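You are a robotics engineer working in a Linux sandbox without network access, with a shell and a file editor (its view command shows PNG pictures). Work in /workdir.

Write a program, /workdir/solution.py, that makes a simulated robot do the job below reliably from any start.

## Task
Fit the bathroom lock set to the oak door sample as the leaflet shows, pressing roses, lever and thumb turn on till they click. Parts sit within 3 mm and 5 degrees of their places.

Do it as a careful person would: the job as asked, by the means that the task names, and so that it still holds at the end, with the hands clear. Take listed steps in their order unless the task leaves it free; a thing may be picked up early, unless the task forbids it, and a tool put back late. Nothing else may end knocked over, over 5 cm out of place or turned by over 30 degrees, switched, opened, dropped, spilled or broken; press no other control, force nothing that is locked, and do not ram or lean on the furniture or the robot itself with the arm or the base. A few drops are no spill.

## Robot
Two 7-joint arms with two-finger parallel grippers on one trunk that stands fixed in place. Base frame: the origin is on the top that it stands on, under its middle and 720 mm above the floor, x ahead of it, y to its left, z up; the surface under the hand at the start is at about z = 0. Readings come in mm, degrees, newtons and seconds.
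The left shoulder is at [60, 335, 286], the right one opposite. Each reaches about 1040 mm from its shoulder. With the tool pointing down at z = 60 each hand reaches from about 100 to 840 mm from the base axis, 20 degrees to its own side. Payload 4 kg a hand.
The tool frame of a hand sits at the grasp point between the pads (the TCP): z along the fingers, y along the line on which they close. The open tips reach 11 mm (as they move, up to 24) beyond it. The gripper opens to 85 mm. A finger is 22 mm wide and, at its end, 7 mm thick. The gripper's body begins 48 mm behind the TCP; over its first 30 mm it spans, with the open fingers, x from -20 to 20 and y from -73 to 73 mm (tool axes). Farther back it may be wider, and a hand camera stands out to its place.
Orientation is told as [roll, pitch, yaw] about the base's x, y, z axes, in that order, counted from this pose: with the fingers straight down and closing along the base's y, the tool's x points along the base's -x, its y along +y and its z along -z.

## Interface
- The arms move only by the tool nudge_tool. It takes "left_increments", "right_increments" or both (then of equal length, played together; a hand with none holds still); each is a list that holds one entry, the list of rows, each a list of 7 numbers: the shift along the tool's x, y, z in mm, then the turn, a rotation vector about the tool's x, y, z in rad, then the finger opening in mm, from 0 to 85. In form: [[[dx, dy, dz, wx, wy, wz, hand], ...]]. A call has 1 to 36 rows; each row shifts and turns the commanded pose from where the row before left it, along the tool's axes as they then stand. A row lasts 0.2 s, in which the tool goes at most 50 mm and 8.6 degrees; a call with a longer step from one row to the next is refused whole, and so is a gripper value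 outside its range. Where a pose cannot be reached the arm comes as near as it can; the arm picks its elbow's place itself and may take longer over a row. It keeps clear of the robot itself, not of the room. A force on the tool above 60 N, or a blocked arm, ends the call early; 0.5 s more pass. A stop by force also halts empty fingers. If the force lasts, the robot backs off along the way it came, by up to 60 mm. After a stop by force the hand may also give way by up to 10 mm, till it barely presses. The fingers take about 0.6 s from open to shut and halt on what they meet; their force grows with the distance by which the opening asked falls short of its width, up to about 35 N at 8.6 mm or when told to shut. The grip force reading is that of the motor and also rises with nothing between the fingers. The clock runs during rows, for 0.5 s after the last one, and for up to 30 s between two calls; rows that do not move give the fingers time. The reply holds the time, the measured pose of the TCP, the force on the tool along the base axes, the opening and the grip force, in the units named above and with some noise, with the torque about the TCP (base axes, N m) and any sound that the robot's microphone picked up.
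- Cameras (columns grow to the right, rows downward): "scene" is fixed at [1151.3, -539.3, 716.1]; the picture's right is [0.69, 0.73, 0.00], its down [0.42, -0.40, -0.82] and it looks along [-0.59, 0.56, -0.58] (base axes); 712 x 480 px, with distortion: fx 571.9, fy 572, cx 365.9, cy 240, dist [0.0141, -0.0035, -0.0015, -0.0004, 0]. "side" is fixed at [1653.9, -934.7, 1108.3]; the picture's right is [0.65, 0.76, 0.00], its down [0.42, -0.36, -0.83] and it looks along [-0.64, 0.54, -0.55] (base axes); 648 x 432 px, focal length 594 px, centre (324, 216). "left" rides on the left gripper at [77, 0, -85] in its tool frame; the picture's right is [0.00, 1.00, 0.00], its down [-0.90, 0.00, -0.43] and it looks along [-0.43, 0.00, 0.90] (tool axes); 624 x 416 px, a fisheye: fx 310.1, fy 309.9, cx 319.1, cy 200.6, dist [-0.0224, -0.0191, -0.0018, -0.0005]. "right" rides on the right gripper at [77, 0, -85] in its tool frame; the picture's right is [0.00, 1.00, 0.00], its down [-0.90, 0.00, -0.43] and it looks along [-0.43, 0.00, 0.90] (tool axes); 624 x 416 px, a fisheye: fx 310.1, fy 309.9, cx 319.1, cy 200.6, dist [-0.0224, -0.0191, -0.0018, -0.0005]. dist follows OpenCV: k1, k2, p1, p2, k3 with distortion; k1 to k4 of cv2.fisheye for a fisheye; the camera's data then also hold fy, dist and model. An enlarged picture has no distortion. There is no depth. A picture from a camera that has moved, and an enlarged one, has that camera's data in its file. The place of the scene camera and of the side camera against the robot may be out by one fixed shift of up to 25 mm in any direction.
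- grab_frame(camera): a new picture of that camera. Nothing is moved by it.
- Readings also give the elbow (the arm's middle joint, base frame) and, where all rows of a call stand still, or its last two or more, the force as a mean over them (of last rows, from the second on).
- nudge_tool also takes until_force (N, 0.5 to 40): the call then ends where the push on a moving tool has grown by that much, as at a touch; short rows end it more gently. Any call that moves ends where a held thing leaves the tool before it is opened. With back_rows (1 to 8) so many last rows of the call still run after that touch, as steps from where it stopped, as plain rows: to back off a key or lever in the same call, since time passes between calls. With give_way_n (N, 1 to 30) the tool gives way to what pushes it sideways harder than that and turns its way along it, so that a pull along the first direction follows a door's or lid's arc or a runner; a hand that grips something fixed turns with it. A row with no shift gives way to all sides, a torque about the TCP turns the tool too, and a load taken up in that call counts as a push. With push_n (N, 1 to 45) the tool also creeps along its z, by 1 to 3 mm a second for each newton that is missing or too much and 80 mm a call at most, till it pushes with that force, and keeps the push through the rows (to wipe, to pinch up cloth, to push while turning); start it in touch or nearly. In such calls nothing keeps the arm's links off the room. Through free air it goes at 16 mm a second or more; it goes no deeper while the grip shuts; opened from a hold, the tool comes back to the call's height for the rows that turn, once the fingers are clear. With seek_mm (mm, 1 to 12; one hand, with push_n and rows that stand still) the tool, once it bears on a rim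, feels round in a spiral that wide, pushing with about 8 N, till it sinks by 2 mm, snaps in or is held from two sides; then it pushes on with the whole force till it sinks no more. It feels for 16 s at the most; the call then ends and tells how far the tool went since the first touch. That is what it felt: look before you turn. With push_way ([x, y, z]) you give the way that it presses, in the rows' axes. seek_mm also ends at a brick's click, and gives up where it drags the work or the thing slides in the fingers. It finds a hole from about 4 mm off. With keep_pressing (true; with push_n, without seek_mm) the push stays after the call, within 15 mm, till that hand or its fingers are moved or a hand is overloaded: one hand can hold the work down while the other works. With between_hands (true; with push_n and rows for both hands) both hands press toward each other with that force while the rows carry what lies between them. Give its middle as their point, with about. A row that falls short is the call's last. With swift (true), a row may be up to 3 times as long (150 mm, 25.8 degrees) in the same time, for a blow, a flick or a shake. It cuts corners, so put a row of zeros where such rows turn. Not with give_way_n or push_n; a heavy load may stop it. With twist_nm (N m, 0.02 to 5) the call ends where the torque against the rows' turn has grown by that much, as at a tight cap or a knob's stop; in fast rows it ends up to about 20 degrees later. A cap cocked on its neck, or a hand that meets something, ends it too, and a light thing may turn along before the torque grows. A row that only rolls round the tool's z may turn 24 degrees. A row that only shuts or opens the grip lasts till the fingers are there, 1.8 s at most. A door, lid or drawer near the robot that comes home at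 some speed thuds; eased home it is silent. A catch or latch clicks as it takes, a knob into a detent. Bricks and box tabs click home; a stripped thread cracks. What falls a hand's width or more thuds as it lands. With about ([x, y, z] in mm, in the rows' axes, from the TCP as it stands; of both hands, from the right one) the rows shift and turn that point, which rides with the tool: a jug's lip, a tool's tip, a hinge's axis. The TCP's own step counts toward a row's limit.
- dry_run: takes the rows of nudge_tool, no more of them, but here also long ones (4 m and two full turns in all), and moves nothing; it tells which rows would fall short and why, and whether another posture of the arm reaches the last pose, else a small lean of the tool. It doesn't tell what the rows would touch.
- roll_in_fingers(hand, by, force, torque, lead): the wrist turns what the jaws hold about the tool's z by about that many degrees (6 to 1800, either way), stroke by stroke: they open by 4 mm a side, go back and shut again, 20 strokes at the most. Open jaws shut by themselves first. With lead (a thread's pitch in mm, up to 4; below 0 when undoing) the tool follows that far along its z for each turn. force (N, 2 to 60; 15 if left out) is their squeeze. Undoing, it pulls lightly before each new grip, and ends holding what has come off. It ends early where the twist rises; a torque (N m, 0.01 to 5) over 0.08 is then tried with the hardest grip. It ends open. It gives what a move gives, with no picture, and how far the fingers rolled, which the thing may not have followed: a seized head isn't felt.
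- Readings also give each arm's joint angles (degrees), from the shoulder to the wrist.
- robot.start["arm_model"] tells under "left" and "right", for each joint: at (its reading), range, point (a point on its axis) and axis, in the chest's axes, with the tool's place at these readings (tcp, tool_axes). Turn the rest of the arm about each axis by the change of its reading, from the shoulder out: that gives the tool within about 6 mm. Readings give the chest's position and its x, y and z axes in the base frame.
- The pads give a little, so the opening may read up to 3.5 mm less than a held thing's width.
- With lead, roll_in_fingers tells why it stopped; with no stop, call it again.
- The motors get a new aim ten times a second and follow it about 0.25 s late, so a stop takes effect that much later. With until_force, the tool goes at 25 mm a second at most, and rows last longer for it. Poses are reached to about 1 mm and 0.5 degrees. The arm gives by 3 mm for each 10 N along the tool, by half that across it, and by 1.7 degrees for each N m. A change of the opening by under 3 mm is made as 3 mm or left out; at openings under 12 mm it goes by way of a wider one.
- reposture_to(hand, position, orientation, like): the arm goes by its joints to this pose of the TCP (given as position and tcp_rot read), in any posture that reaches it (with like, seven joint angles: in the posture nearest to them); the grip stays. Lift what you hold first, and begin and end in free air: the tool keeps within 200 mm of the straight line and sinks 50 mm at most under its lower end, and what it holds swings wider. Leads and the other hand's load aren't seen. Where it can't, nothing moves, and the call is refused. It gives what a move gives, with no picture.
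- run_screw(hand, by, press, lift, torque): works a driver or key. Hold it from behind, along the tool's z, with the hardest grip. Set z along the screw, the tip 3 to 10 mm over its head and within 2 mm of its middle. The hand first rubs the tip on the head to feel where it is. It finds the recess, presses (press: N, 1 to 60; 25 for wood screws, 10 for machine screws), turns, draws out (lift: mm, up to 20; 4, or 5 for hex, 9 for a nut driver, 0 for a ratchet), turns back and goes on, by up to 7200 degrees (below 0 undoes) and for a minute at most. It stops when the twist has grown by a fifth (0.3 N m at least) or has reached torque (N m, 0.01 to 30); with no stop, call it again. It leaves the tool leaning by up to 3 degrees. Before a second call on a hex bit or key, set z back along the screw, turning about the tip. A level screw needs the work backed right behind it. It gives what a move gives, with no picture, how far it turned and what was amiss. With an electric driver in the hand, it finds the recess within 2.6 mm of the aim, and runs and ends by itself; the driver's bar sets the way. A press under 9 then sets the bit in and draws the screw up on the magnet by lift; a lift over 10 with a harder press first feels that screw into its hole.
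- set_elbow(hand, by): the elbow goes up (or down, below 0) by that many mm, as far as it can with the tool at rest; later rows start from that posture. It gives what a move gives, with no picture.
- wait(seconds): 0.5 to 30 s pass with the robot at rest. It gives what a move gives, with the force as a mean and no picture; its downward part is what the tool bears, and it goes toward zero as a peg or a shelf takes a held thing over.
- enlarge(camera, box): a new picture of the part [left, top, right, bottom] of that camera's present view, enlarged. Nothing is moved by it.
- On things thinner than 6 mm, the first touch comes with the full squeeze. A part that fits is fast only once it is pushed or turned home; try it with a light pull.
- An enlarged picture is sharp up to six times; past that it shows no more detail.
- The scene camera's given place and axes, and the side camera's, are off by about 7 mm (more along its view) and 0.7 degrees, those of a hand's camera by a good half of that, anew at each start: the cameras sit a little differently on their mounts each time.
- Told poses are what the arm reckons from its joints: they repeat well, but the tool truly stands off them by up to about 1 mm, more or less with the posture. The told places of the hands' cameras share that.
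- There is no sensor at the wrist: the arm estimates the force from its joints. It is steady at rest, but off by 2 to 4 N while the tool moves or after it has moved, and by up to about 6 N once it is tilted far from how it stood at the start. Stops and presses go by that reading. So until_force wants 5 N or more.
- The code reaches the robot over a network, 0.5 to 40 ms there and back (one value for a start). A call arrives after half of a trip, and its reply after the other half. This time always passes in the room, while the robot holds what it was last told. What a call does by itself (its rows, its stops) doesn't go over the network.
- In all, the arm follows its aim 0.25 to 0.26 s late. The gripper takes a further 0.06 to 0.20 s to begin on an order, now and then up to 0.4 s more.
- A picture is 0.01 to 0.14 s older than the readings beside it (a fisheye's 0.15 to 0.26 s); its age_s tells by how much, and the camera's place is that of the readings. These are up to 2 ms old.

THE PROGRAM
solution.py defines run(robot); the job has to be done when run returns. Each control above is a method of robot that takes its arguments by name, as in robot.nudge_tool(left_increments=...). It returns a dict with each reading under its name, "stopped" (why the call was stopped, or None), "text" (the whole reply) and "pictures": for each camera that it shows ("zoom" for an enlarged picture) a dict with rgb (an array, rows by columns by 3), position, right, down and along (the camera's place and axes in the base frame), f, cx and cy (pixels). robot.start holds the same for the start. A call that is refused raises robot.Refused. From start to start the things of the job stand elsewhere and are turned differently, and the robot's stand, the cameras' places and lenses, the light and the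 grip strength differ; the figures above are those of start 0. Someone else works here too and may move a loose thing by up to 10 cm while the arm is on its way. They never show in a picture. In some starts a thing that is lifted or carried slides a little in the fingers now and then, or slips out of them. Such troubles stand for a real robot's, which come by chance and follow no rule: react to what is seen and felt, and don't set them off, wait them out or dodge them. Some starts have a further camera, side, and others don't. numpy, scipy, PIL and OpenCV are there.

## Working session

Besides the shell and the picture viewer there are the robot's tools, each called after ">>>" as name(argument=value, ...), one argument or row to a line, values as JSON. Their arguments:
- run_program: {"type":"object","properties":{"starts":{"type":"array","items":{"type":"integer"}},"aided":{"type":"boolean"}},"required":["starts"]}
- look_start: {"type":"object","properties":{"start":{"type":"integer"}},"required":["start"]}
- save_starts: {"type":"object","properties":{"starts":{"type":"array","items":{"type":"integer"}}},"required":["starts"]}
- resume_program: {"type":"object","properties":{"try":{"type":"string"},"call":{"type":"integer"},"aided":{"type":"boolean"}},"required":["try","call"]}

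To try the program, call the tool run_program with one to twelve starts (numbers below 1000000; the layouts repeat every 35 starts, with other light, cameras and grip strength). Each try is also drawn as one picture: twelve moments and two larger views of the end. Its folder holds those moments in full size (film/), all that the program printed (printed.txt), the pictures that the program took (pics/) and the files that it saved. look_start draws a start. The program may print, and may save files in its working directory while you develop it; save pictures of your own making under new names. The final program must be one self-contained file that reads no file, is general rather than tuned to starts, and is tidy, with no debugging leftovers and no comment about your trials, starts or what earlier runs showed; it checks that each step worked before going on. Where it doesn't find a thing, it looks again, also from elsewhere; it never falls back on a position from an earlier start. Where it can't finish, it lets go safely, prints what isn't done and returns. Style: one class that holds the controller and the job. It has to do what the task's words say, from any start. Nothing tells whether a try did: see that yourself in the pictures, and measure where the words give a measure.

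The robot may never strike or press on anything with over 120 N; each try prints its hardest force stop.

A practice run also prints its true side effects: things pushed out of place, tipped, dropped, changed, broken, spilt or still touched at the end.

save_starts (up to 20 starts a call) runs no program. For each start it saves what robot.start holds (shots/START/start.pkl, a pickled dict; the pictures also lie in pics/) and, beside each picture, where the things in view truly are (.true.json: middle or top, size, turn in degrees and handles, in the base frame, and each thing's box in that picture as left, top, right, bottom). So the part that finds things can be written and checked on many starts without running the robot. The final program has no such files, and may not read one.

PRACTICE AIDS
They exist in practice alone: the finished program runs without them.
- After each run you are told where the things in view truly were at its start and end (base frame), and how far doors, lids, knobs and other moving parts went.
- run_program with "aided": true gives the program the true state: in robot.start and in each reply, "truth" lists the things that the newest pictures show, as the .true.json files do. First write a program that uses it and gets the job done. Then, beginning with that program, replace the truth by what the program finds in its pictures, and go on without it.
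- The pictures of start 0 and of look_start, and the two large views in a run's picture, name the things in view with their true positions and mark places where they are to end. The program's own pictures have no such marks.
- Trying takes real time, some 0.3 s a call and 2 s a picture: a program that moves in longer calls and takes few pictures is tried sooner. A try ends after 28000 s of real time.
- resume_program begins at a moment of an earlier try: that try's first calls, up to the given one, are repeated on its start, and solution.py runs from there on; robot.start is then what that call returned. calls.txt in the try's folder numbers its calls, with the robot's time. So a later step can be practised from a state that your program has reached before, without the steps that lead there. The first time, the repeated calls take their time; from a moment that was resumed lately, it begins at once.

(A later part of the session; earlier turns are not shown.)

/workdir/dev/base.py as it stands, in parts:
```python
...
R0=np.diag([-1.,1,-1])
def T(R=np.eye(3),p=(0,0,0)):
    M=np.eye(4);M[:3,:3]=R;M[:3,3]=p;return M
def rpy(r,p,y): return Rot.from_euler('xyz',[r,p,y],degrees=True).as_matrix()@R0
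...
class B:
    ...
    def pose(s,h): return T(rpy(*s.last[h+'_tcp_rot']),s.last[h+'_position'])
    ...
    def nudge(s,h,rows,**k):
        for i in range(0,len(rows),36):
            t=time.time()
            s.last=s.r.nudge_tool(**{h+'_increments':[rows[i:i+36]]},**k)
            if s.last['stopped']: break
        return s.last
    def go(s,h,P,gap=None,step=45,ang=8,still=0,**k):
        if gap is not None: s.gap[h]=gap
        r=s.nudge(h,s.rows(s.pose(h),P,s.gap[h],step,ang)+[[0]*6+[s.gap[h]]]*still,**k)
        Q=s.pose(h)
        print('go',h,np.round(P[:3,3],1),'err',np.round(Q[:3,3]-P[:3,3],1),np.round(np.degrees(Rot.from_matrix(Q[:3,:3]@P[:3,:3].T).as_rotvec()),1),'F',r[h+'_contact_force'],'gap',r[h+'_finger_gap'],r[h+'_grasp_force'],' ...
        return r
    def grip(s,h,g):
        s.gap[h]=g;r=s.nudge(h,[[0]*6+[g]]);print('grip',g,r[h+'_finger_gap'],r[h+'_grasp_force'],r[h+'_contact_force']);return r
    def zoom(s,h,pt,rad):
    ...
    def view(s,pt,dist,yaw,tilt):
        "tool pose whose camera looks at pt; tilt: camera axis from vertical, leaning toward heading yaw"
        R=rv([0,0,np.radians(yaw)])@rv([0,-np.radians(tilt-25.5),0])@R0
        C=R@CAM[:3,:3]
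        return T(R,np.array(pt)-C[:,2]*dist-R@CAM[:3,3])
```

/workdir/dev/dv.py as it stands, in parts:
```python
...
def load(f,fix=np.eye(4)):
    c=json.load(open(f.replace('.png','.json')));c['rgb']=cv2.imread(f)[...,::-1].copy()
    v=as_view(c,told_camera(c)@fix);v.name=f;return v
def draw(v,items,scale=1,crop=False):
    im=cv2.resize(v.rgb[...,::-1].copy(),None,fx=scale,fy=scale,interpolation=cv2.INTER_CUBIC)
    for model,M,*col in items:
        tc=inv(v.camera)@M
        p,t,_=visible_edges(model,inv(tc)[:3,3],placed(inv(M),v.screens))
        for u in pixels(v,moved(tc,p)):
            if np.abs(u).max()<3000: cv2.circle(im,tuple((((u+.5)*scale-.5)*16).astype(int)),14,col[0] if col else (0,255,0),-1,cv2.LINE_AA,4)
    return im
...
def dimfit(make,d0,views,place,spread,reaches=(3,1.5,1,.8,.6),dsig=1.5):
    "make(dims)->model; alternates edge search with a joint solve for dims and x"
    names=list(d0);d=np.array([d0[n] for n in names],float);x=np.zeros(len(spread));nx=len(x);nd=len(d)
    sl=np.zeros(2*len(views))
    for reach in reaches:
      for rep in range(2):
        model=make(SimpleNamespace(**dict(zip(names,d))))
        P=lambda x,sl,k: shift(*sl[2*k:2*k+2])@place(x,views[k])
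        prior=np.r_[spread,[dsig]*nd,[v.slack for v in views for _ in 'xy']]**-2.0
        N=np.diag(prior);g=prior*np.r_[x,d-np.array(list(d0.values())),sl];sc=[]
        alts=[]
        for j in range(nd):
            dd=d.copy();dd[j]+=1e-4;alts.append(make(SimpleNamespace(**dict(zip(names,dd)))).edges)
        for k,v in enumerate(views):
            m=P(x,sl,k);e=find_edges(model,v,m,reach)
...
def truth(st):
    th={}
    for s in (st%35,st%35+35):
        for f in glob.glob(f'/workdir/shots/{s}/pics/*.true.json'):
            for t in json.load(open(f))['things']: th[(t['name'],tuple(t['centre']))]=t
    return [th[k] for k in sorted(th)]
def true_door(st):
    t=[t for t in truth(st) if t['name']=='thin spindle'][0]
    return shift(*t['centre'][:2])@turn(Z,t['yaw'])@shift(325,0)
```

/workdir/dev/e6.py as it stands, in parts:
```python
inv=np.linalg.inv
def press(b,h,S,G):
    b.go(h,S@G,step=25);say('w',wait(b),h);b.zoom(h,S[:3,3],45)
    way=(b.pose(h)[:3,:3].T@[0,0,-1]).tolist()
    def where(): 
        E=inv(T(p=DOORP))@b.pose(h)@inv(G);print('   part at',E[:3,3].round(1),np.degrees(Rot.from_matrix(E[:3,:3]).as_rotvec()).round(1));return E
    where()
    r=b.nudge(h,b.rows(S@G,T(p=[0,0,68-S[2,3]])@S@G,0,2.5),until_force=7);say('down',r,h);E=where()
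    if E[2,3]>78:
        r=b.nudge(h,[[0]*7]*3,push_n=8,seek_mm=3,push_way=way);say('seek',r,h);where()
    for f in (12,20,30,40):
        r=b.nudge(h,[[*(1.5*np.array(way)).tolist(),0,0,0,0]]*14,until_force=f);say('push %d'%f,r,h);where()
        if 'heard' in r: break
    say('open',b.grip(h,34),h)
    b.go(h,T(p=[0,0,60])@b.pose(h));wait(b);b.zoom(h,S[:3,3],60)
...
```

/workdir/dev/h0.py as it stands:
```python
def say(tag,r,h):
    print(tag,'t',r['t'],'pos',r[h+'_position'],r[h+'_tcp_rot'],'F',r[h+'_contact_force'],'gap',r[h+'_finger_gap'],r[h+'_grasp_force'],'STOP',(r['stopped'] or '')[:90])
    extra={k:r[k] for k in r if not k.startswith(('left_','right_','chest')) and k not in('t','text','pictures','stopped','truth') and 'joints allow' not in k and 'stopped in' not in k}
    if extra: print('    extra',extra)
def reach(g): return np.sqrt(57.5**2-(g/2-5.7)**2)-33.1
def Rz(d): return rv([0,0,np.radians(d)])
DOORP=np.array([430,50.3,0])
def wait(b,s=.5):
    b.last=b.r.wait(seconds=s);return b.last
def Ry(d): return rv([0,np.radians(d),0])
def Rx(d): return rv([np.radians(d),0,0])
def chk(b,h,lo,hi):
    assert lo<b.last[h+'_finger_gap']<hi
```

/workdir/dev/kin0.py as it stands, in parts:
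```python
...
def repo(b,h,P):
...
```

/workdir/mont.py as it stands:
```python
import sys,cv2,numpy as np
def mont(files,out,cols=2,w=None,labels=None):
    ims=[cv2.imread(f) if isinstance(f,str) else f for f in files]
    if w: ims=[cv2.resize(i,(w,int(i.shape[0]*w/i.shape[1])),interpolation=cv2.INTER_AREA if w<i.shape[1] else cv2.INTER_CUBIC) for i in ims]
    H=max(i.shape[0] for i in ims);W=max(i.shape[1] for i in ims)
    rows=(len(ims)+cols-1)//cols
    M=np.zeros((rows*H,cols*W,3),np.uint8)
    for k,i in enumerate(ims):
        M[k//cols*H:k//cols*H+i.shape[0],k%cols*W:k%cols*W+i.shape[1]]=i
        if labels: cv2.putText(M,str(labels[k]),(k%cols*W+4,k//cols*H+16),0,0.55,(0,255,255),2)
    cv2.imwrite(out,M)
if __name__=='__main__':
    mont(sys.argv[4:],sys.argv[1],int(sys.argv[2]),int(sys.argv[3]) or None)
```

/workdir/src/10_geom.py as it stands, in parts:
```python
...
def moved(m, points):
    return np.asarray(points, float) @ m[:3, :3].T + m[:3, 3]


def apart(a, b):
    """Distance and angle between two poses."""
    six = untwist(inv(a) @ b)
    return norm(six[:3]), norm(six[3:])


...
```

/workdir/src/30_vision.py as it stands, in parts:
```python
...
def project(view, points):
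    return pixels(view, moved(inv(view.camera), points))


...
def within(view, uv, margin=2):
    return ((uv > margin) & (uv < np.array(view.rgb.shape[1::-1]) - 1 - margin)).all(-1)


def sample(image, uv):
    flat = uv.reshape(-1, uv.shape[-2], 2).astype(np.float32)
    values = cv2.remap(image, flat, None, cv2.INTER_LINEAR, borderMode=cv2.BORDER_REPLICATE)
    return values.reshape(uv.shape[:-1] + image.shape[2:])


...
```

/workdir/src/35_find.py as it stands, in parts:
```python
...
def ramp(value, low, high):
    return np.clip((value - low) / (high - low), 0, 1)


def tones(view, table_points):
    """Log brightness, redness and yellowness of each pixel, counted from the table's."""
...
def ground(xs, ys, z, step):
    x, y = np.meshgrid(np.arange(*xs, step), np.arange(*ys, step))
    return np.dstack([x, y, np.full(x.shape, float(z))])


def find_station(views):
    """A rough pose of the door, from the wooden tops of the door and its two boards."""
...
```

>>> resume_program(
  try="015_start0",
  call=163,
  aided=true,
)

```text
start 0: the program ran to its end; ended at 283 s after 8 calls; force stops 0; side effects: ds lever is still touched; picture: runs/016_start0/film.png
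truly, at the start (base frame, mm): tubular latch middle [304.0, -29.0, 11.0], turned 103.0 degrees; thick spindle middle [105.0, 115.0, 46.0], turned 0.0 degrees; tubular bolt middle [168.0, -47.0, 10.0], turned 21.0 degrees; thin spindle middle [105.0, 50.0, 42.0], turned 0.0 degrees; door rose middle [780.0, -72.0, 9.0], turned 76.0 degrees; door rose middle [635.0, 165.0, 10.0], turned -174.0 degrees; lever handle middle [724.0, 96.0, 24.0], turned 8.0 degrees; thumb turn middle [488.0, -36.0, 10.0], turned 153.0 degrees
truly, at the end (base frame, mm): tubular latch middle [385.0, 80.0, 44.0], turned 0.0 degrees; thick spindle middle [385.0, 106.0, 52.0], turned 0.0 degrees; tubular bolt middle [470.0, 86.0, 44.0], turned 0.0 degrees; thin spindle middle [470.0, 108.0, 48.0], turned 0.0 degrees; door rose middle [385.0, 107.0, 66.0], turned 0.0 degrees; door rose middle [635.0, 165.0, 10.0], turned -174.0 degrees; lever handle middle [384.0, 158.0, 100.0], turned 0.0 degrees; thumb turn middle [488.0, -36.0, 10.0], turned 153.0 degrees
wait t 276.8 pos [385.4, 114.8, 122.6] [-0.2, 0.9, 90.2] F [-6.9, 5.0, 35.6] gap 18.7 35.0 STOP 
more t 277.6 pos [385.4, 114.8, 122.6] [-0.2, 0.9, 90.2] F [-7.7, 5.5, 37.8] gap 18.7 34.7 STOP 
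more t 278.3 pos [385.4, 114.8, 122.6] [-0.2, 0.9, 90.2] F [-8.7, 6.3, 42.3] gap 18.7 34.6 STOP 
more t 279.1 pos [385.4, 114.8, 122.6] [-0.2, 1.0, 90.2] F [-8.9, 6.6, 44.5] gap 18.7 34.3 STOP 
more t 279.8 pos [385.4, 114.8, 122.6] [-0.2, 1.0, 90.2] F [-10.1, 7.4, 49.1] gap 18.7 34.6 STOP 
more t 280.5 pos [385.4, 114.8, 122.6] [-0.2, 1.0, 90.1] F [-10.5, 7.8, 51.2] gap 18.7 34.8 STOP 
pull t 282.1 pos [384.9, 115.2, 122.7] [0.0, 0.4, 90.4] F [1.2, -0.5, 0.0] gap 18.7 35.4 STOP 
pull t 283.4 pos [384.7, 115.5, 124.3] [0.1, 0.4, 90.4] F [0.1, -0.1, -1.0] gap 18.7 34.7 STOP
```

```bash
cd /workdir; cat > dev/e7.py <<'EOF'
def run(robot):
    np.set_printoptions(suppress=True,linewidth=200)
    b=B(robot);h='left'
    r=b.nudge(h,[[0]*7]*3,push_n=8,seek_mm=4);say('seek',r,h)
    for f in (12,20,30,40):
        r=b.nudge(h,[[0,0,1.5,0,0,0,0]]*14,until_force=f);say('push %d'%f,r,h)
        if 'heard' in r: break
    r=b.nudge(h,[[0,0,-1.5,0,0,0,0]]*6,until_force=5);say('pull',r,h)
    say('open',b.grip(h,34),h)
    b.go(h,T(p=[0,0,60])@b.pose(h));wait(b);b.zoom(h,[385,107,80],50)
    h='right';repo(b,h,b.view([385,120,85],220,20,70));wait(b);b.zoom(h,[385,120,85],60)
EOF
cat dev/base.py dev/kin0.py dev/h0.py dev/e7.py > solution.py
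```

```text
(no output)
```

>>> resume_program(
  try="015_start0",
  call=159,
  aided=true,
)

```text
start 0: the program ran to its end; ended at 295 s after 13 calls; force stops 0; side effects: none; picture: runs/017_start0/film.png
truly, at the start (base frame, mm): tubular latch middle [304.0, -29.0, 11.0], turned 103.0 degrees; thick spindle middle [105.0, 115.0, 46.0], turned 0.0 degrees; tubular bolt middle [168.0, -47.0, 10.0], turned 21.0 degrees; thin spindle middle [105.0, 50.0, 42.0], turned 0.0 degrees; door rose middle [780.0, -72.0, 9.0], turned 76.0 degrees; door rose middle [635.0, 165.0, 10.0], turned -174.0 degrees; lever handle middle [724.0, 96.0, 24.0], turned 8.0 degrees; thumb turn middle [488.0, -36.0, 10.0], turned 153.0 degrees
truly, at the end (base frame, mm): tubular latch middle [385.0, 81.0, 44.0], turned 0.0 degrees; thick spindle middle [385.0, 107.0, 52.0], turned 0.0 degrees; tubular bolt middle [470.0, 86.0, 44.0], turned 0.0 degrees; thin spindle middle [470.0, 108.0, 48.0], turned 0.0 degrees; door rose middle [385.0, 107.0, 66.0], turned 0.0 degrees; door rose middle [635.0, 165.0, 10.0], turned -174.0 degrees; lever handle middle [385.0, 159.0, 95.0], turned 0.0 degrees; thumb turn middle [488.0, -36.0, 10.0], turned 153.0 degrees
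seek t 271.1 pos [385.3, 117.4, 122.9] [0.4, 0.5, 89.9] F [0.5, -2.0, 1.8] gap 18.7 35.1 STOP stopped in row 3 (left hand): it sank and bears again, or is held from two sides; the comm
    extra {'the left tool went since the first touch': [1.5, 2.1, -5.0], 'heard': 'snap'}
push 12 t 272.7 pos [385.3, 117.4, 122.9] [0.4, 0.5, 89.9] F [0.6, -1.8, 2.2] gap 18.7 35.6 STOP stopped in row 5 (left hand): the force on the tool changed by as much as was asked; the c
push 20 t 274.7 pos [385.3, 117.4, 122.9] [0.3, 0.5, 89.9] F [0.7, -1.7, 2.4] gap 18.7 34.7 STOP stopped in row 8 (left hand): the force on the tool changed by as much as was asked; the c
push 30 t 277.2 pos [385.3, 117.4, 122.8] [0.2, 0.7, 89.8] F [0.5, -1.2, 2.0] gap 18.7 34.5 STOP stopped in row 10 (left hand): the force on the tool changed by as much as was asked; the 
push 40 t 280.6 pos [385.0, 116.8, 118.1] [0.2, 1.0, 89.7] F [-7.3, 5.1, 37.9] gap 18.7 34.7 STOP 
pull t 282.3 pos [385.0, 116.8, 118.1] [0.2, 1.0, 89.7] F [-3.1, 1.7, 17.6] gap 18.7 35.1 STOP 
grip 34 33.9 0.0 [0.6, -1.8, 1.5]
open t 283.7 pos [384.9, 116.9, 118.0] [0.1, 1.0, 89.7] F [0.6, -1.8, 1.5] gap 33.9 0.0 STOP 
go left [384.9 116.9 178. ] err [ 0.9 -0.3 -6.7] [ 0.3  0.3 -0. ] F [-0.6, 0.5, -2.1] gap 33.9 0.1 q [23.0, 21.1, -12.3, 108.7, 4.6, 50.7, 52.8] t 284.6
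zoom [236, 94, 401, 259] 3.52 times; it has an f, cx and cy of its own (624, 624, 3)
repo right [298.  88. 154.] err [-0.2  0.1 -0.2] fk [-0.1 -0.2 -0.3] want [ 69.  31. -21. 123.  88.  50.  39.] got [ 68.  31. -22. 124.  89.  50.  39.] dt 7.9 None []
zoom [233, 116, 402, 285] 3.49 times; it has an f, cx and cy of its own (624, 624, 3)
```

```bash
cd /workdir; d=$(ls -d runs/* | tail -1); python mont.py v/a.png 2 450 $(ls $d/pics/*_zoom.png | tail -2)
```

```text
(no output)
```

View /workdir/v/a.png

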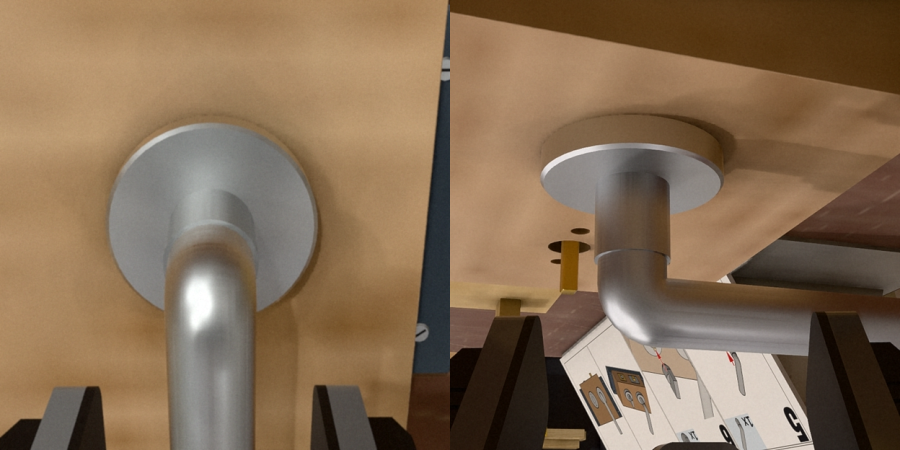

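```bash
cd /workdir; tail -1 runs/017_start0/calls.txt; python - <<'EOF'
s=open('dev/e6.py').read()
s=s[:s.index('def run')].replace("if E[2,3]>78:","for rep in range(2):\n        if E[2,3]<72: break").replace("say('seek',r,h);where()","say('seek',r,h);E=where()").replace("for f in (12,20,30,40):","for f in (12,20,28):").replace("        r=b.nudge(h,[[*(1.5","        if 'heard' in r: break\n        r=b.nudge(h,[[*(1.5")
s+='''
def run(robot):
    np.set_printoptions(suppress=True,linewidth=200)
    b=B(robot);b.gap['left']=34;b.gap['right']=40;h='right'
    b.go('left',T(p=[0,0,80])@b.pose('left'));b.go(h,T(p=[0,-200,150])@b.pose(h))
    repo(b,'left',T(rpy(0,0,90),[330,250,400]))
    # second rose
    L=T(Rz(153)@Ry(112),[488,-36,10])@T(p=[0,0,-16.5])
    P=T(Rz(153)@R0,(L@[0,0,22,1])[:3]);P[2,3]=2.5+reach(36)
    b.go(h,T(rpy(0,0,20),[400,-150,250]))
    assert repo(b,h,T(p=[0,0,150])@P);b.go(h,T(p=[0,0,30])@P,gap=52);b.go(h,P,step=15,until_force=8)
    say('grip',b.grip(h,0),h);chk(b,h,30,40)
    G=inv(L)@b.pose(h)
    b.go(h,T(p=[0,0,300])@P);wait(b);b.zoom(h,(b.pose(h)@inv(G))[:3,3],50)
    H=T(Rz(70),[420,-40,280]);print(H@G)
    b.go(h,H@G);assert np.abs(b.pose(h)-H@G).max()<3
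    G2=T(rpy(0,0,90),[0,0,20+reach(9)])
    assert repo(b,'left',T(p=[0,0,110])@H@G2);wait(b);b.zoom('left',(H@[0,0,20,1])[:3],60)
    say('app',b.go('left',H@G2,step=15,gap=22,until_force=8),'left');wait(b);b.zoom(h,(H@[0,0,30,1])[:3],60)
    assert np.abs(b.pose('left')-H@G2).max()<3
    say('grip2',b.grip('left',0),'left');say('     ',b.last,'right');chk(b,'left',6,12)
    say('open',b.grip(h,50),h);say('     ',b.last,'left')
    b.go(h,b.pose(h)@T(p=[0,0,-70]));wait(b);b.zoom(h,(H@[0,0,20,1])[:3],45);b.zoom('left',(H@[0,0,20,1])[:3],45)
    G2=inv(H)@b.pose('left')
    b.go(h,T(p=[0,-150,50])@b.pose(h));h='left'
    S=T(p=DOORP+[40,57,88])
    assert repo(b,h,T(p=[0,0,80])@S@G2)
    press(b,h,S,G2)
'''
open('dev/e8.py','w').write(s)
EOF
cat dev/base.py dev/kin0.py dev/h0.py dev/e8.py > solution.py
```

```text
172 294.7 s enlarge
```

>>> resume_program(
  try="017_start0",
  call=172,
  aided=true,
)

```text
start 0: the program ran to its end; ended at 365 s after 37 calls; force stops 0; side effects: none; picture: runs/018_start0/film.png
truly, at the start (base frame, mm): tubular latch middle [304.0, -29.0, 11.0], turned 103.0 degrees; thick spindle middle [105.0, 115.0, 46.0], turned 0.0 degrees; tubular bolt middle [168.0, -47.0, 10.0], turned 21.0 degrees; thin spindle middle [105.0, 50.0, 42.0], turned 0.0 degrees; door rose middle [780.0, -72.0, 9.0], turned 76.0 degrees; door rose middle [635.0, 165.0, 10.0], turned -174.0 degrees; lever handle middle [724.0, 96.0, 24.0], turned 8.0 degrees; thumb turn middle [488.0, -36.0, 10.0], turned 153.0 degrees
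truly, at the end (base frame, mm): tubular latch middle [385.0, 81.0, 44.0], turned 0.0 degrees; thick spindle middle [385.0, 107.0, 52.0], turned 0.0 degrees; tubular bolt middle [470.0, 86.0, 44.0], turned 0.0 degrees; thin spindle middle [470.0, 108.0, 48.0], turned 0.0 degrees; door rose middle [385.0, 107.0, 66.0], turned 0.0 degrees; door rose middle [635.0, 165.0, 10.0], turned -174.0 degrees; lever handle middle [385.0, 159.0, 95.0], turned 0.0 degrees; thumb turn middle [470.0, 107.0, 87.0], turned 180.0 degrees; lock set leaflet middle [810.0, 311.0, 133.0], turned 0.0 degrees
.5] gap 35.9 35.0 STOP 
grip 50 49.9 0.1 [-2.0, -4.7, 2.1]
open t 341.5 pos [414.8, -55.0, 295.3] [178.8, -67.9, -108.7] F [-2.0, -4.7, 2.1] gap 49.9 0.1 STOP 
      t 341.5 pos [419.8, -40.2, 324.6] [-0.1, -0.1, 160.1] F [1.1, 0.9, -0.1] gap 9.4 34.3 STOP 
go right [ 392.6 -115.9  269. ] err [-0.5  0.6 -0.4] [ 0.   0.1 -0.2] F [-1.5, -4.6, 2.2] gap 49.9 0.1 q [-24.8, 72.5, -13.3, 139.0, -84.7, 97.8, 30.7] t 342.4
zoom [243, 116, 392, 265] 3.99 times; it has an f, cx and cy of its own (624, 624, 3)
zoom [214, 147, 423, 356] 2.58 times; it has an f, cx and cy of its own (624, 624, 3)
go right [ 391.7 -265.8  318.7] err [ 0.1  1.1 -0.2] [ 0.1 -0.1 -0. ] F [-1.9, -4.4, 1.1] gap 49.9 0.1 q [-49.0, 58.2, -10.1, 130.5, -65.7, 101.0, 3.9] t 345.7
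repo left [470. 107. 213.] err [ 0.4 -0.1 -0.2] fk [-0.  -0.2  0.5] want [27. 26. -2. 91.  1. 63. 61.] got [26. 26. -4. 90.  2. 63. 60.] dt 5.0 None []
go left [469.8 107.5 132.7] err [-0.2  0.2 -0.3] [ 0.   0.1 -0.2] F [0.6, -0.3, -0.1] gap 9.0 34.6 q [25.6, 32.4, -4.1, 97.2, 2.9, 50.6, 59.2] t 352.1
w t 353.1 pos [469.5, 107.7, 132.9] [0.1, -0.1, 89.9] F [0.5, -0.3, -0.1] gap 9.0 35.0 STOP 
zoom [225, 135, 410, 320] 3.08 times; it has an f, cx and cy of its own (624, 624, 3)
   part at [39.5 57.2 88.2] [-0.   0.2 -0.2]
down t 355.3 pos [470.4, 107.4, 116.2] [0.0, -0.1, 89.9] F [0.9, 0.7, 5.2] gap 9.0 34.1 STOP 
   part at [40.5 56.9 71.5] [ 0.   0.1 -0.2]
push 12 t 357.0 pos [469.9, 107.7, 116.3] [-0.2, 0.1, 89.8] F [1.7, -0.6, 0.1] gap 9.0 34.3 STOP stopped in row 6 (left hand): the force on the tool changed by as much as was asked; the c
   part at [40.1 57.1 71.6] [-0.2 -0.1 -0.3]
push 20 t 359.3 pos [470.6, 107.4, 116.2] [-0.1, 0.0, 89.9] F [2.0, 1.1, 1.0] gap 9.0 34.6 STOP stopped in row 9 (left hand): the force on the tool changed by as much as was asked; the c
   part at [40.8 56.9 71.5] [-0.1 -0.  -0.2]
push 28 t 362.1 pos [470.1, 107.4, 115.1] [-0.2, 0.0, 89.8] F [2.6, 0.7, 0.8] gap 9.0 35.2 STOP stopped in row 12 (left hand): the force on the tool changed by as much as was asked; the 
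    extra {'heard': 'snap'}
   part at [40.3 56.9 70.4] [-0.1 -0.1 -0.3]
grip 34 33.9 0.1 [2.3, 0.9, 0.2]
open t 363.2 pos [469.9, 107.5, 114.9] [-0.2, 0.0, 89.8] F [2.3, 0.9, 0.2] gap 33.9 0.1 STOP 
go left [469.9 107.5 174.9] err [0.  0.8 0. ] [-0.  -0.1  0.1] F [0.9, 0.0, -0.2] gap 33.9 0.0 q [24.8, 28.8, -5.3, 94.3, 3.2, 56.9, 58.9] t 364.2
zoom [219, 94, 418, 292] 2.88 times; it has an f, cx and cy of its own (624, 624, 3)
```

```bash
cd /workdir; d=$(ls -d runs/* | tail -1); cat $d/printed.txt | cut -c1-200 | head -24; python mont.py v/a.png 4 400 $(ls $d/pics/*_zoom.png | tail -n +2 | tail -8)
```

```text
go left [385.5 116.5 250.8] err [-0.3  0.6  0. ] [-0.1 -0.1  0. ] F [2.3, 0.5, -2.5] gap 33.9 0.1 q [21.8, 15.0, -13.3, 100.4, 2.9, 65.0, 54.4] t 295.8
go right [ 298.5 -111.7  303.6] err [ 1.1 -0.1  0.3] [0.  0.3 0.4] F [0.2, -1.6, 1.6] gap 39.8 0.1 q [68.7, -16.7, -4.6, 138.0, 53.7, 42.2, 90.7] t 297.7
repo left [330. 250. 400.] err [-0.3  0.5  0.5] fk [-0.2  0.3  0.1] want [22. -5.  5. 94.  0. 91. 73.] got [16. -5. -0. 94.  0. 91. 74.] dt 2.2 None []
go right [ 400. -150.  250.] err [ 0.5 -0.1  0.2] [ 0.2  0.3 -0. ] F [0.1, 0.7, -0.2] gap 39.8 0.0 q [33.7, 13.8, 7.9, 101.6, -2.4, 64.9, 175.0] t 302.7
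repo right [483. -34. 176.] err [ 0.5 -0.1  0. ] fk [-0.   0.1  0.2] want [ 39.  35.   7.  83.  -5.  62. -58.] got [ 39.  35.   8.  83.  -5.  63. -58.] dt 12.5 None []
go right [483.5 -33.7  55.6] err [ 0.4 -0.1 -0.2] [-0.1 -0.3 -0.2] F [0.7, 0.0, -0.5] gap 51.5 0.1 q [39.2, 44.3, 6.9, 90.8, -6.3, 45.2, -57.0] t 316.8
go right [483.5 -33.7  25.6] err [-0.5  0.2 -0.3] [ 0.2  0.1 -0.2] F [0.8, 0.3, 0.0] gap 51.5 0.1 q [38.5, 47.3, 6.1, 91.6, -7.1, 41.6, -56.2] t 318.5
grip 0 35.9 35.0 [0.7, 0.1, 0.1]
grip t 319.5 pos [482.9, -33.6, 25.4] [-0.1, -0.2, 152.8] F [0.7, 0.1, 0.1] gap 35.9 35.0 STOP 
go right [483.5 -33.7 325.6] err [-0.8 -0.   1.2] [ 0.   0.1 -0.1] F [0.4, -0.7, 0.2] gap 35.9 34.8 q [39.4, 28.7, 8.3, 64.8, -4.1, 86.8, -59.0] t 321.6
zoom [176, 87, 459, 370] 1.77 times; it has an f, cx and cy of its own (624, 624, 3)
[[  0.12594826  -0.93957999   0.3183182  414.22834721]
 [  0.35624592   0.34230727   0.86943348 -55.34015977]
 [ -0.92586494   0.00389593   0.37783454 295.95454385]
 [  0.           0.           0.           1.        ]]
go right [414.2 -55.3 296. ] err [ 0.8  0.3 -0.8] [0.1 0.3 0.1] F [-2.1, -4.7, 1.4] gap 35.9 34.8 q [-13.3, 67.1, -18.0, 138.3, -99.4, 100.9, 27.5] t 326.7
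repo left [420. -40. 434.] err [-0.1 -0.4 -0.2] fk [-0.5  0.1 -0.1] want [ 45.  31.  -1.  41.   0. 108. -26.] got [ 46.  31.  -0.  40.   0. 108. -26.] dt 5.8 None []
zoom [239, 86, 399, 247] 3.61 times; it has an f, cx and cy of its own (624, 624, 3)
go left [420.  -40.  324.4] err [ 0.  -0.2  0.1] [0.1 0.1 0.1] F [1.1, 0.7, 0.2] gap 21.8 0.0 q [45.1, 28.9, -1.1, 64.8, 0.6, 86.5, -26.2] t 338.5
app t 338.5 pos [420.0, -40.2, 324.5] [-0.1, -0.1, 160.1] F [1.1, 0.7, 0.2] gap 21.8 0.0 STOP 
zoom [181, 135, 457, 410] 1.67 times; it has an f, cx and cy of its own (624, 624, 3)
grip 0 9.4 35.4 [1.3, 1.6, -0.2]
grip2 t 340.5 pos [420.0, -39.9, 324.9] [-0.2, -0.1, 160.1] F [1.3, 1.6, -0.2] gap 9.4 35.4 STOP 
      t 340.5 pos [414.8, -55.0, 295.3] [178.8, -67.9, -108.7] F [-2.3, -5.6, 1.5] gap 35.9 35.0 STOP 
```

View /workdir/v/a.png

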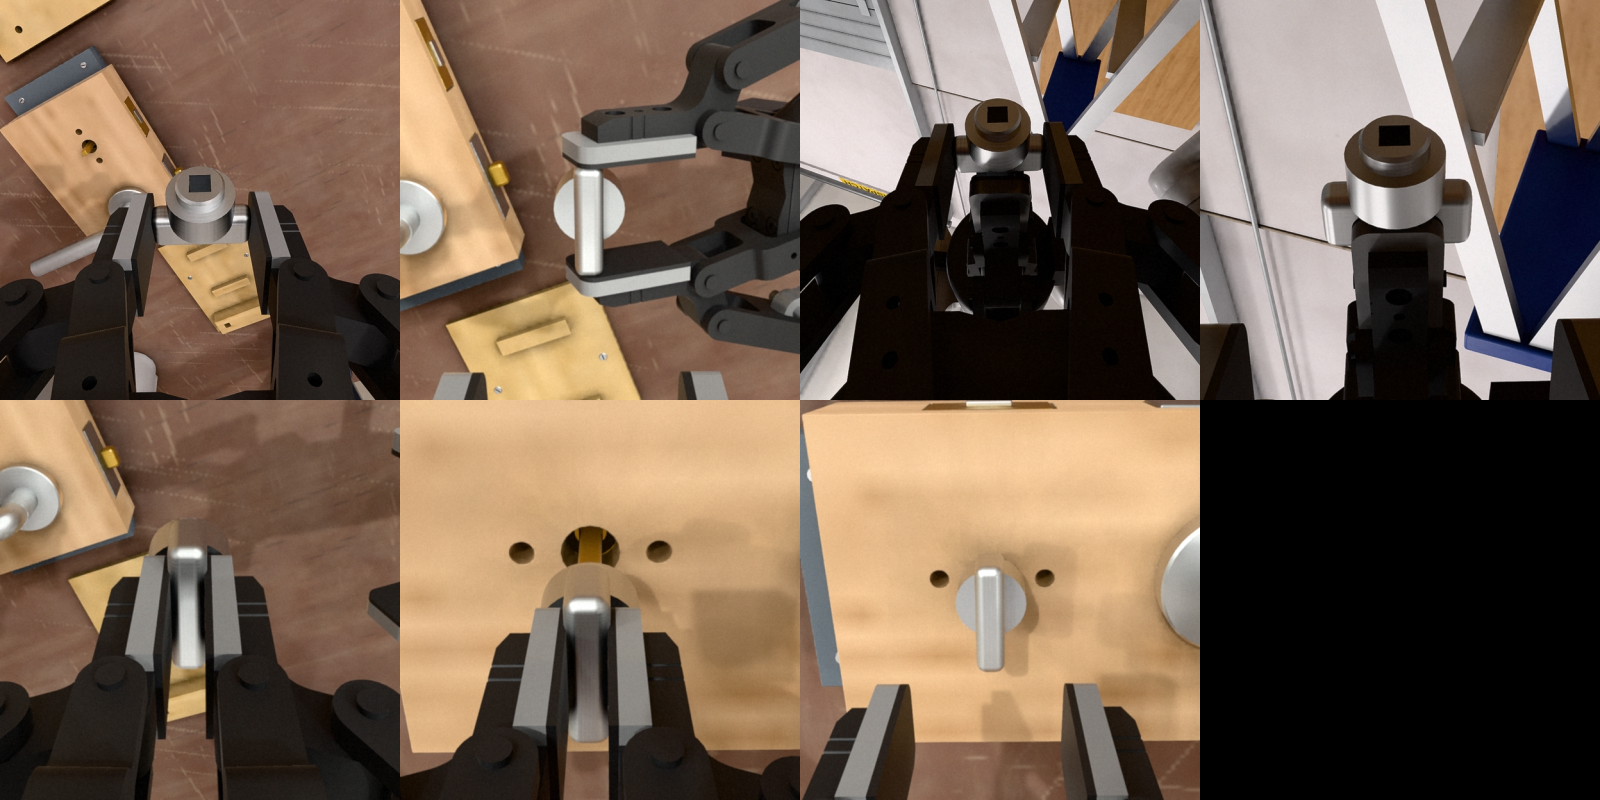

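```bash
cd /workdir
cat > dev/t.py <<'EOF'
exec(open('/workdir/dev/dv.py').read())
ims=[]
for st in (22,30,34,5):
    v=load(f'shots/{st}/pics/000_scene.png')
    D=find_station([v]);T=true_door(st);print(st,apart(D,T))
    tone=tones(v,ground((150,550),(-250,250),0,10).reshape(-1,3))
    wood=ramp(tone[...,2],.1,.22)*ramp(tone[...,0],.1,.3)
    ims+=[draw(v,[(DOOR,D)]),np.dstack([wood*255]*3).astype(np.uint8)]
mont(ims,'v/a.png',4,400)
for st in range(35):
    D=true_door(st);s='%2d %s '%(st,D[:2,3])
    for t in truth(st):
        if 'spindle' in t['name'] or 'leaflet' in t['name'] or 'ladder' in t['name']: continue
        p=moved(inv(D),t['centre']);s+=' %s(%d,%d,%d|%d)'%(t['name'].split()[-1][:2] if 'lever' not in t['name'] else 'LV',*p,t['tilt'])
    print(s)
EOF
python dev/t.py
```

```text
22 (np.float64(821.7575716725546), np.float64(48.000000000000036))
30 (np.float64(97.83659846908007), np.float64(177.00000000000003))
34 (np.float64(16.1245154965971), np.float64(0.0))
5 (np.float64(10.770329614269034), np.float64(1.4033418597069752e-14))
 0 [430.  50.]  ro(205,115,10|23) ro(350,-122,9|0) LV(294,46,24|93) tu(58,-86,10|112) bo(-262,-97,10|4) la(-126,-79,11|4)
 1 [480.  50.]  ro(60,-110,9|0) ro(195,70,14|0) LV(323,-52,23|94) tu(203,-92,10|112) bo(-255,-171,10|4) la(-63,-138,11|4)
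 2 [480.  50.]  ro(61,-27,9|0) ro(103,-212,9|0) LV(421,-8,10|93) tu(137,-107,10|112) bo(-169,46,20|12) la(-189,-199,11|4)
 3 [430.  50.]  ro(12,161,9|0) ro(33,-150,9|0) LV(396,75,18|93) tu(209,55,24|112) bo(-195,102,13|9) la(-312,-87,11|4)
 4 [480.  50.]  ro(195,-15,14|0) ro(238,-163,9|0) LV(353,-18,21|106) tu(209,53,24|112) bo(-64,-96,10|4) la(71,-77,11|4)
 5 [250. 120.]  ro(47,-148,9|0) ro(392,16,9|0) LV(-34,-17,12|18) tu(118,154,10|112) bo(-271,121,13|9) la(-149,153,11|4)
 6 [430.  50.]  ro(-66,160,9|0) ro(207,-178,9|0) LV(241,-6,24|93) tu(65,-95,10|112) bo(-160,96,14|8) la(-179,-91,11|4)
 7 [480.  50.]  ro(-57,-167,9|0) ro(14,-62,9|0) LV(369,92,17|120) tu(209,-116,10|112) bo(-313,121,13|10) la(-177,12,22|8)
 8 [480.  50.]  ro(20,-86,9|0) ro(200,-188,9|0) LV(367,11,14|109) tu(183,-4,24|112) bo(-198,236,10|4) la(-123,-104,11|4)
 9 [480.  50.]  ro(107,-101,9|0) ro(122,-198,9|0) LV(318,70,17|68) tu(198,51,24|112) bo(25,-73,10|4) la(-372,-104,11|4)
10 [480.  50.]  ro(-44,-86,9|0) ro(173,-161,9|0) LV(349,-142,10|93) tu(259,46,24|112) bo(-182,161,10|4) la(71,-114,11|4)
11 [480.  50.]  ro(128,-18,9|21) ro(194,-143,9|0) LV(332,83,24|93) tu(376,-33,10|112) bo(-54,167,10|4) la(-46,-98,11|4)
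12 [480.  50.]  ro(99,-72,9|0) ro(309,-78,9|0) LV(208,66,24|93) tu(-63,-55,10|112) bo(7,-93,10|4) la(-154,-171,11|4)
13 [480.  50.]  ro(52,-107,9|0) ro(138,-109,9|0) LV(315,70,17|68) tu(165,25,24|112) bo(-203,215,10|4) la(-213,-230,11|4)
14 [480.  50.]  ro(-6,157,9|0) ro(27,-76,9|0) LV(274,80,24|93) tu(247,-86,10|112) bo(-415,89,10|4) la(-95,-169,11|4)
15 [480.  50.]  ro(-82,-75,9|0) ro(239,-84,9|0) LV(333,-31,17|68) tu(70,-77,10|112) bo(-154,143,10|4) la(-133,-214,11|4)
16 [480.  50.]  ro(31,-66,9|0) ro(67,-185,9|0) LV(349,33,24|93) tu(230,119,13|80) bo(-320,241,10|4) la(-240,-160,11|4)
17 [530.  50.]  ro(47,-67,9|0) ro(277,-105,9|0) LV(272,53,24|93) tu(151,-100,10|112) bo(-284,168,10|4) la(-163,-177,11|4)
18 [480.  50.]  ro(35,-163,9|0) ro(366,-41,10|23) LV(421,53,11|97) tu(214,62,24|112) bo(-219,-13,16|10) la(-75,190,11|4)
19 [480.  50.]  ro(-19,-53,9|0) ro(80,-109,9|0) LV(165,22,24|93) tu(334,12,24|112) bo(-168,-101,10|4) la(-169,131,13|9)
20 [430.  50.]  ro(-123,-110,9|0) ro(195,70,14|0) LV(15,-108,10|93) tu(415,18,10|112) bo(-222,-40,13|9) la(-178,49,22|8)
21 [480.  50.]  ro(53,-191,9|0) ro(150,1,12|19) LV(309,-18,24|92) tu(203,78,24|112) bo(-226,120,13|1) la(-36,-120,11|4)
22 [303.81 -91.81]  ro(35,-63,9|0) ro(49,204,9|0) LV(412,60,10|93) tu(282,20,24|112) bo(-88,-100,10|4) la(-317,216,11|4)
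23 [480.  50.]  ro(12,-156,9|0) ro(404,-69,9|0) LV(306,166,23|152) tu(17,-28,10|112) bo(-219,159,10|4) la(-74,227,11|4)
24 [480.  50.]  ro(-14,160,9|0) ro(58,-55,9|0) LV(402,-55,10|93) tu(144,101,13|84) bo(-298,151,10|4) la(-248,-62,13|1)
25 [480.  50.]  ro(171,-186,9|0) ro(416,-6,9|0) LV(258,112,20|136) tu(284,4,24|112) bo(-254,108,13|9) la(-248,212,11|4)
26 [480.  50.]  ro(-50,-110,9|0) ro(95,164,9|0) LV(110,-57,24|165) tu(274,-79,10|112) bo(-29,163,10|4) la(-375,163,11|4)
27 [480.  50.]  ro(30,-58,9|0) ro(52,159,9|0) LV(264,67,24|93) tu(245,-97,10|112) bo(-59,-70,10|4) la(-46,-217,11|4)
28 [480.  50.]  ro(-30,-47,9|0) ro(265,-172,9|0) LV(-1,-46,10|93) tu(356,117,13|87) bo(-276,-105,10|4) la(-163,-117,11|4)
29 [480.  50.]  ro(50,-86,9|0) ro(442,8,9|0) LV(265,61,24|90) tu(205,37,24|112) bo(-48,-40,10|4) la(-236,73,17|4)
30 [480.  50.]  ro(73,-80,9|0) ro(80,-160,9|0) LV(314,74,24|93) tu(201,61,24|112) bo(-107,-77,10|4) la(-193,81,17|4)
31 [480.  50.]  ro(177,-177,9|0) ro(330,-73,11|7) LV(366,52,24|90) tu(253,27,24|112) bo(-194,75,18|22) la(28,-139,11|4)
32 [430.  50.]  ro(60,-115,9|0) ro(99,167,9|0) LV(358,0,18|80) tu(283,-79,10|112) bo(-100,-189,10|4) la(-150,223,11|4)
33 [480.  50.]  ro(42,-41,9|0) ro(105,-164,9|0) LV(372,35,24|165) tu(211,92,24|112) bo(-53,-122,10|4) la(-366,-103,11|4)
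34 [480.  50.]  ro(-26,-62,9|0) ro(67,-60,9|0) LV(456,108,13|105) tu(245,-49,19|90) bo(-197,-155,10|4) la(-272,146,11|4)
```

View /workdir/v/a.png

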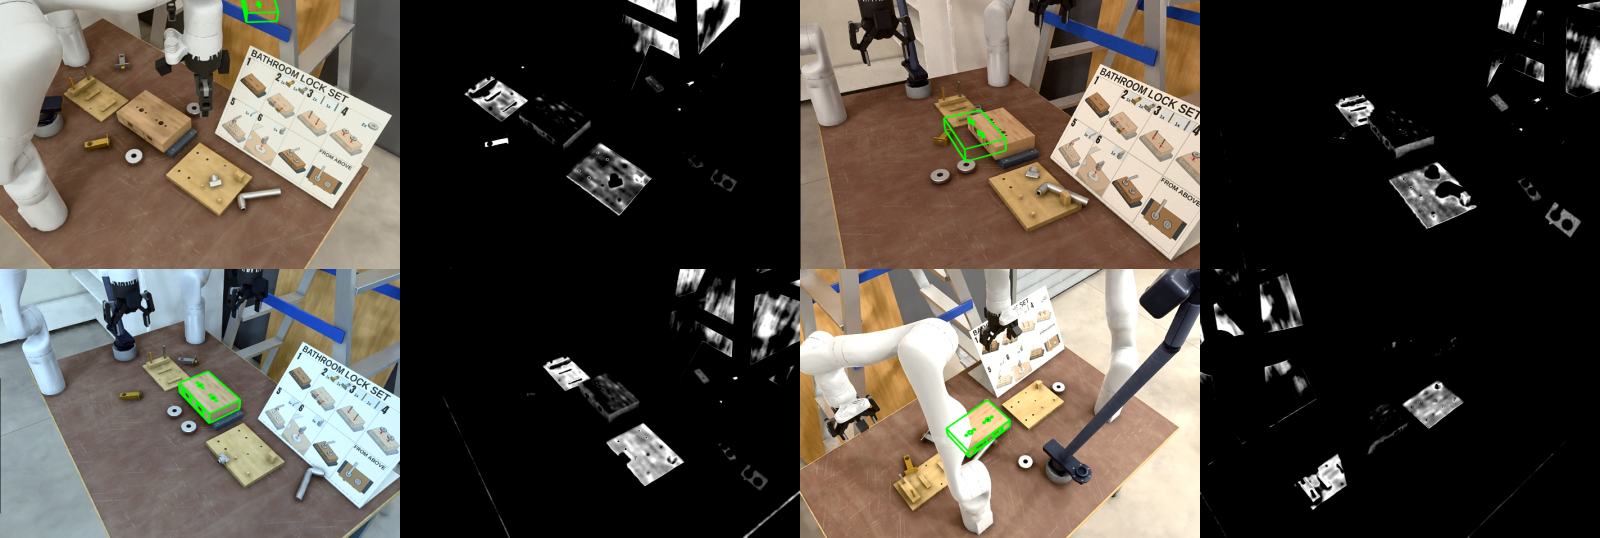

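```bash
cd /workdir; cat > dev/t.py <<'EOF'
exec(open('/workdir/dev/dv.py').read())
R={}
for st in range(40):
    D=true_door(st)
    for cam in ('scene','side'):
        v=load(f'shots/{st}/pics/000_{cam}.png')
        tone=tones(v,ground((150,550),(-250,250),0,10).reshape(-1,3))
        L=[t for t in truth(st) if 'leaflet' in t['name']]
        regs={'door':ground((-80,80),(20,110),66,8),'A':ground((-300,-170),(-15,80),6,8),'B':ground((175,335),(-30,85),14,8),'table':ground((-200,300),(-200,-80),0,10),'front':ground((-80,80),(0,1),40,5)}
        for k,g in regs.items():
            uv=project(v,moved(D,g.reshape(-1,3)));uv=uv[within(v,uv)]
            R.setdefault((k,cam),[]).append(np.median(sample(tone,uv[None])[0],0))
for k,a in sorted(R.items()): print(k,np.percentile(a,[3,15,50,85,97],axis=0).T.round(2).tolist())
EOF
python dev/t.py
```

```text
('A', 'scene') [[0.27, 0.35, 0.4, 0.45, 0.48], [-0.12, -0.11, -0.1, -0.09, -0.08], [0.18, 0.19, 0.21, 0.22, 0.23]]
('A', 'side') [[0.29, 0.31, 0.38, 0.43, 0.44], [-0.12, -0.11, -0.1, -0.08, -0.07], [0.17, 0.19, 0.2, 0.22, 0.23]]
('B', 'scene') [[0.47, 0.52, 0.56, 0.59, 0.61], [-0.14, -0.13, -0.12, -0.1, -0.1], [0.15, 0.16, 0.17, 0.18, 0.19]]
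('B', 'side') [[0.41, 0.48, 0.54, 0.58, 0.61], [-0.14, -0.13, -0.11, -0.09, -0.08], [0.14, 0.16, 0.17, 0.18, 0.19]]
('door', 'scene') [[0.48, 0.5, 0.53, 0.56, 0.58], [-0.09, -0.09, -0.08, -0.06, -0.06], [0.07, 0.08, 0.1, 0.11, 0.11]]
('door', 'side') [[0.46, 0.48, 0.52, 0.54, 0.55], [-0.1, -0.08, -0.07, -0.05, -0.04], [0.07, 0.08, 0.1, 0.11, 0.11]]
('front', 'scene') [[-0.79, -0.63, 0.22, 0.36, 0.5], [-0.08, -0.07, -0.05, 0.07, 0.13], [0.01, 0.09, 0.13, 0.15, 0.21]]
('front', 'side') [[-0.61, -0.44, 0.24, 0.33, 0.54], [-0.08, -0.07, -0.05, 0.06, 0.08], [0.05, 0.08, 0.12, 0.14, 0.16]]
('table', 'scene') [[0.01, 0.03, 0.04, 0.06, 0.07], [-0.03, -0.02, -0.02, -0.01, -0.01], [-0.02, -0.02, -0.01, -0.01, -0.01]]
('table', 'side') [[0.02, 0.03, 0.04, 0.05, 0.07], [-0.02, -0.02, -0.01, -0.01, -0.01], [-0.02, -0.01, -0.01, -0.01, -0.01]]
```

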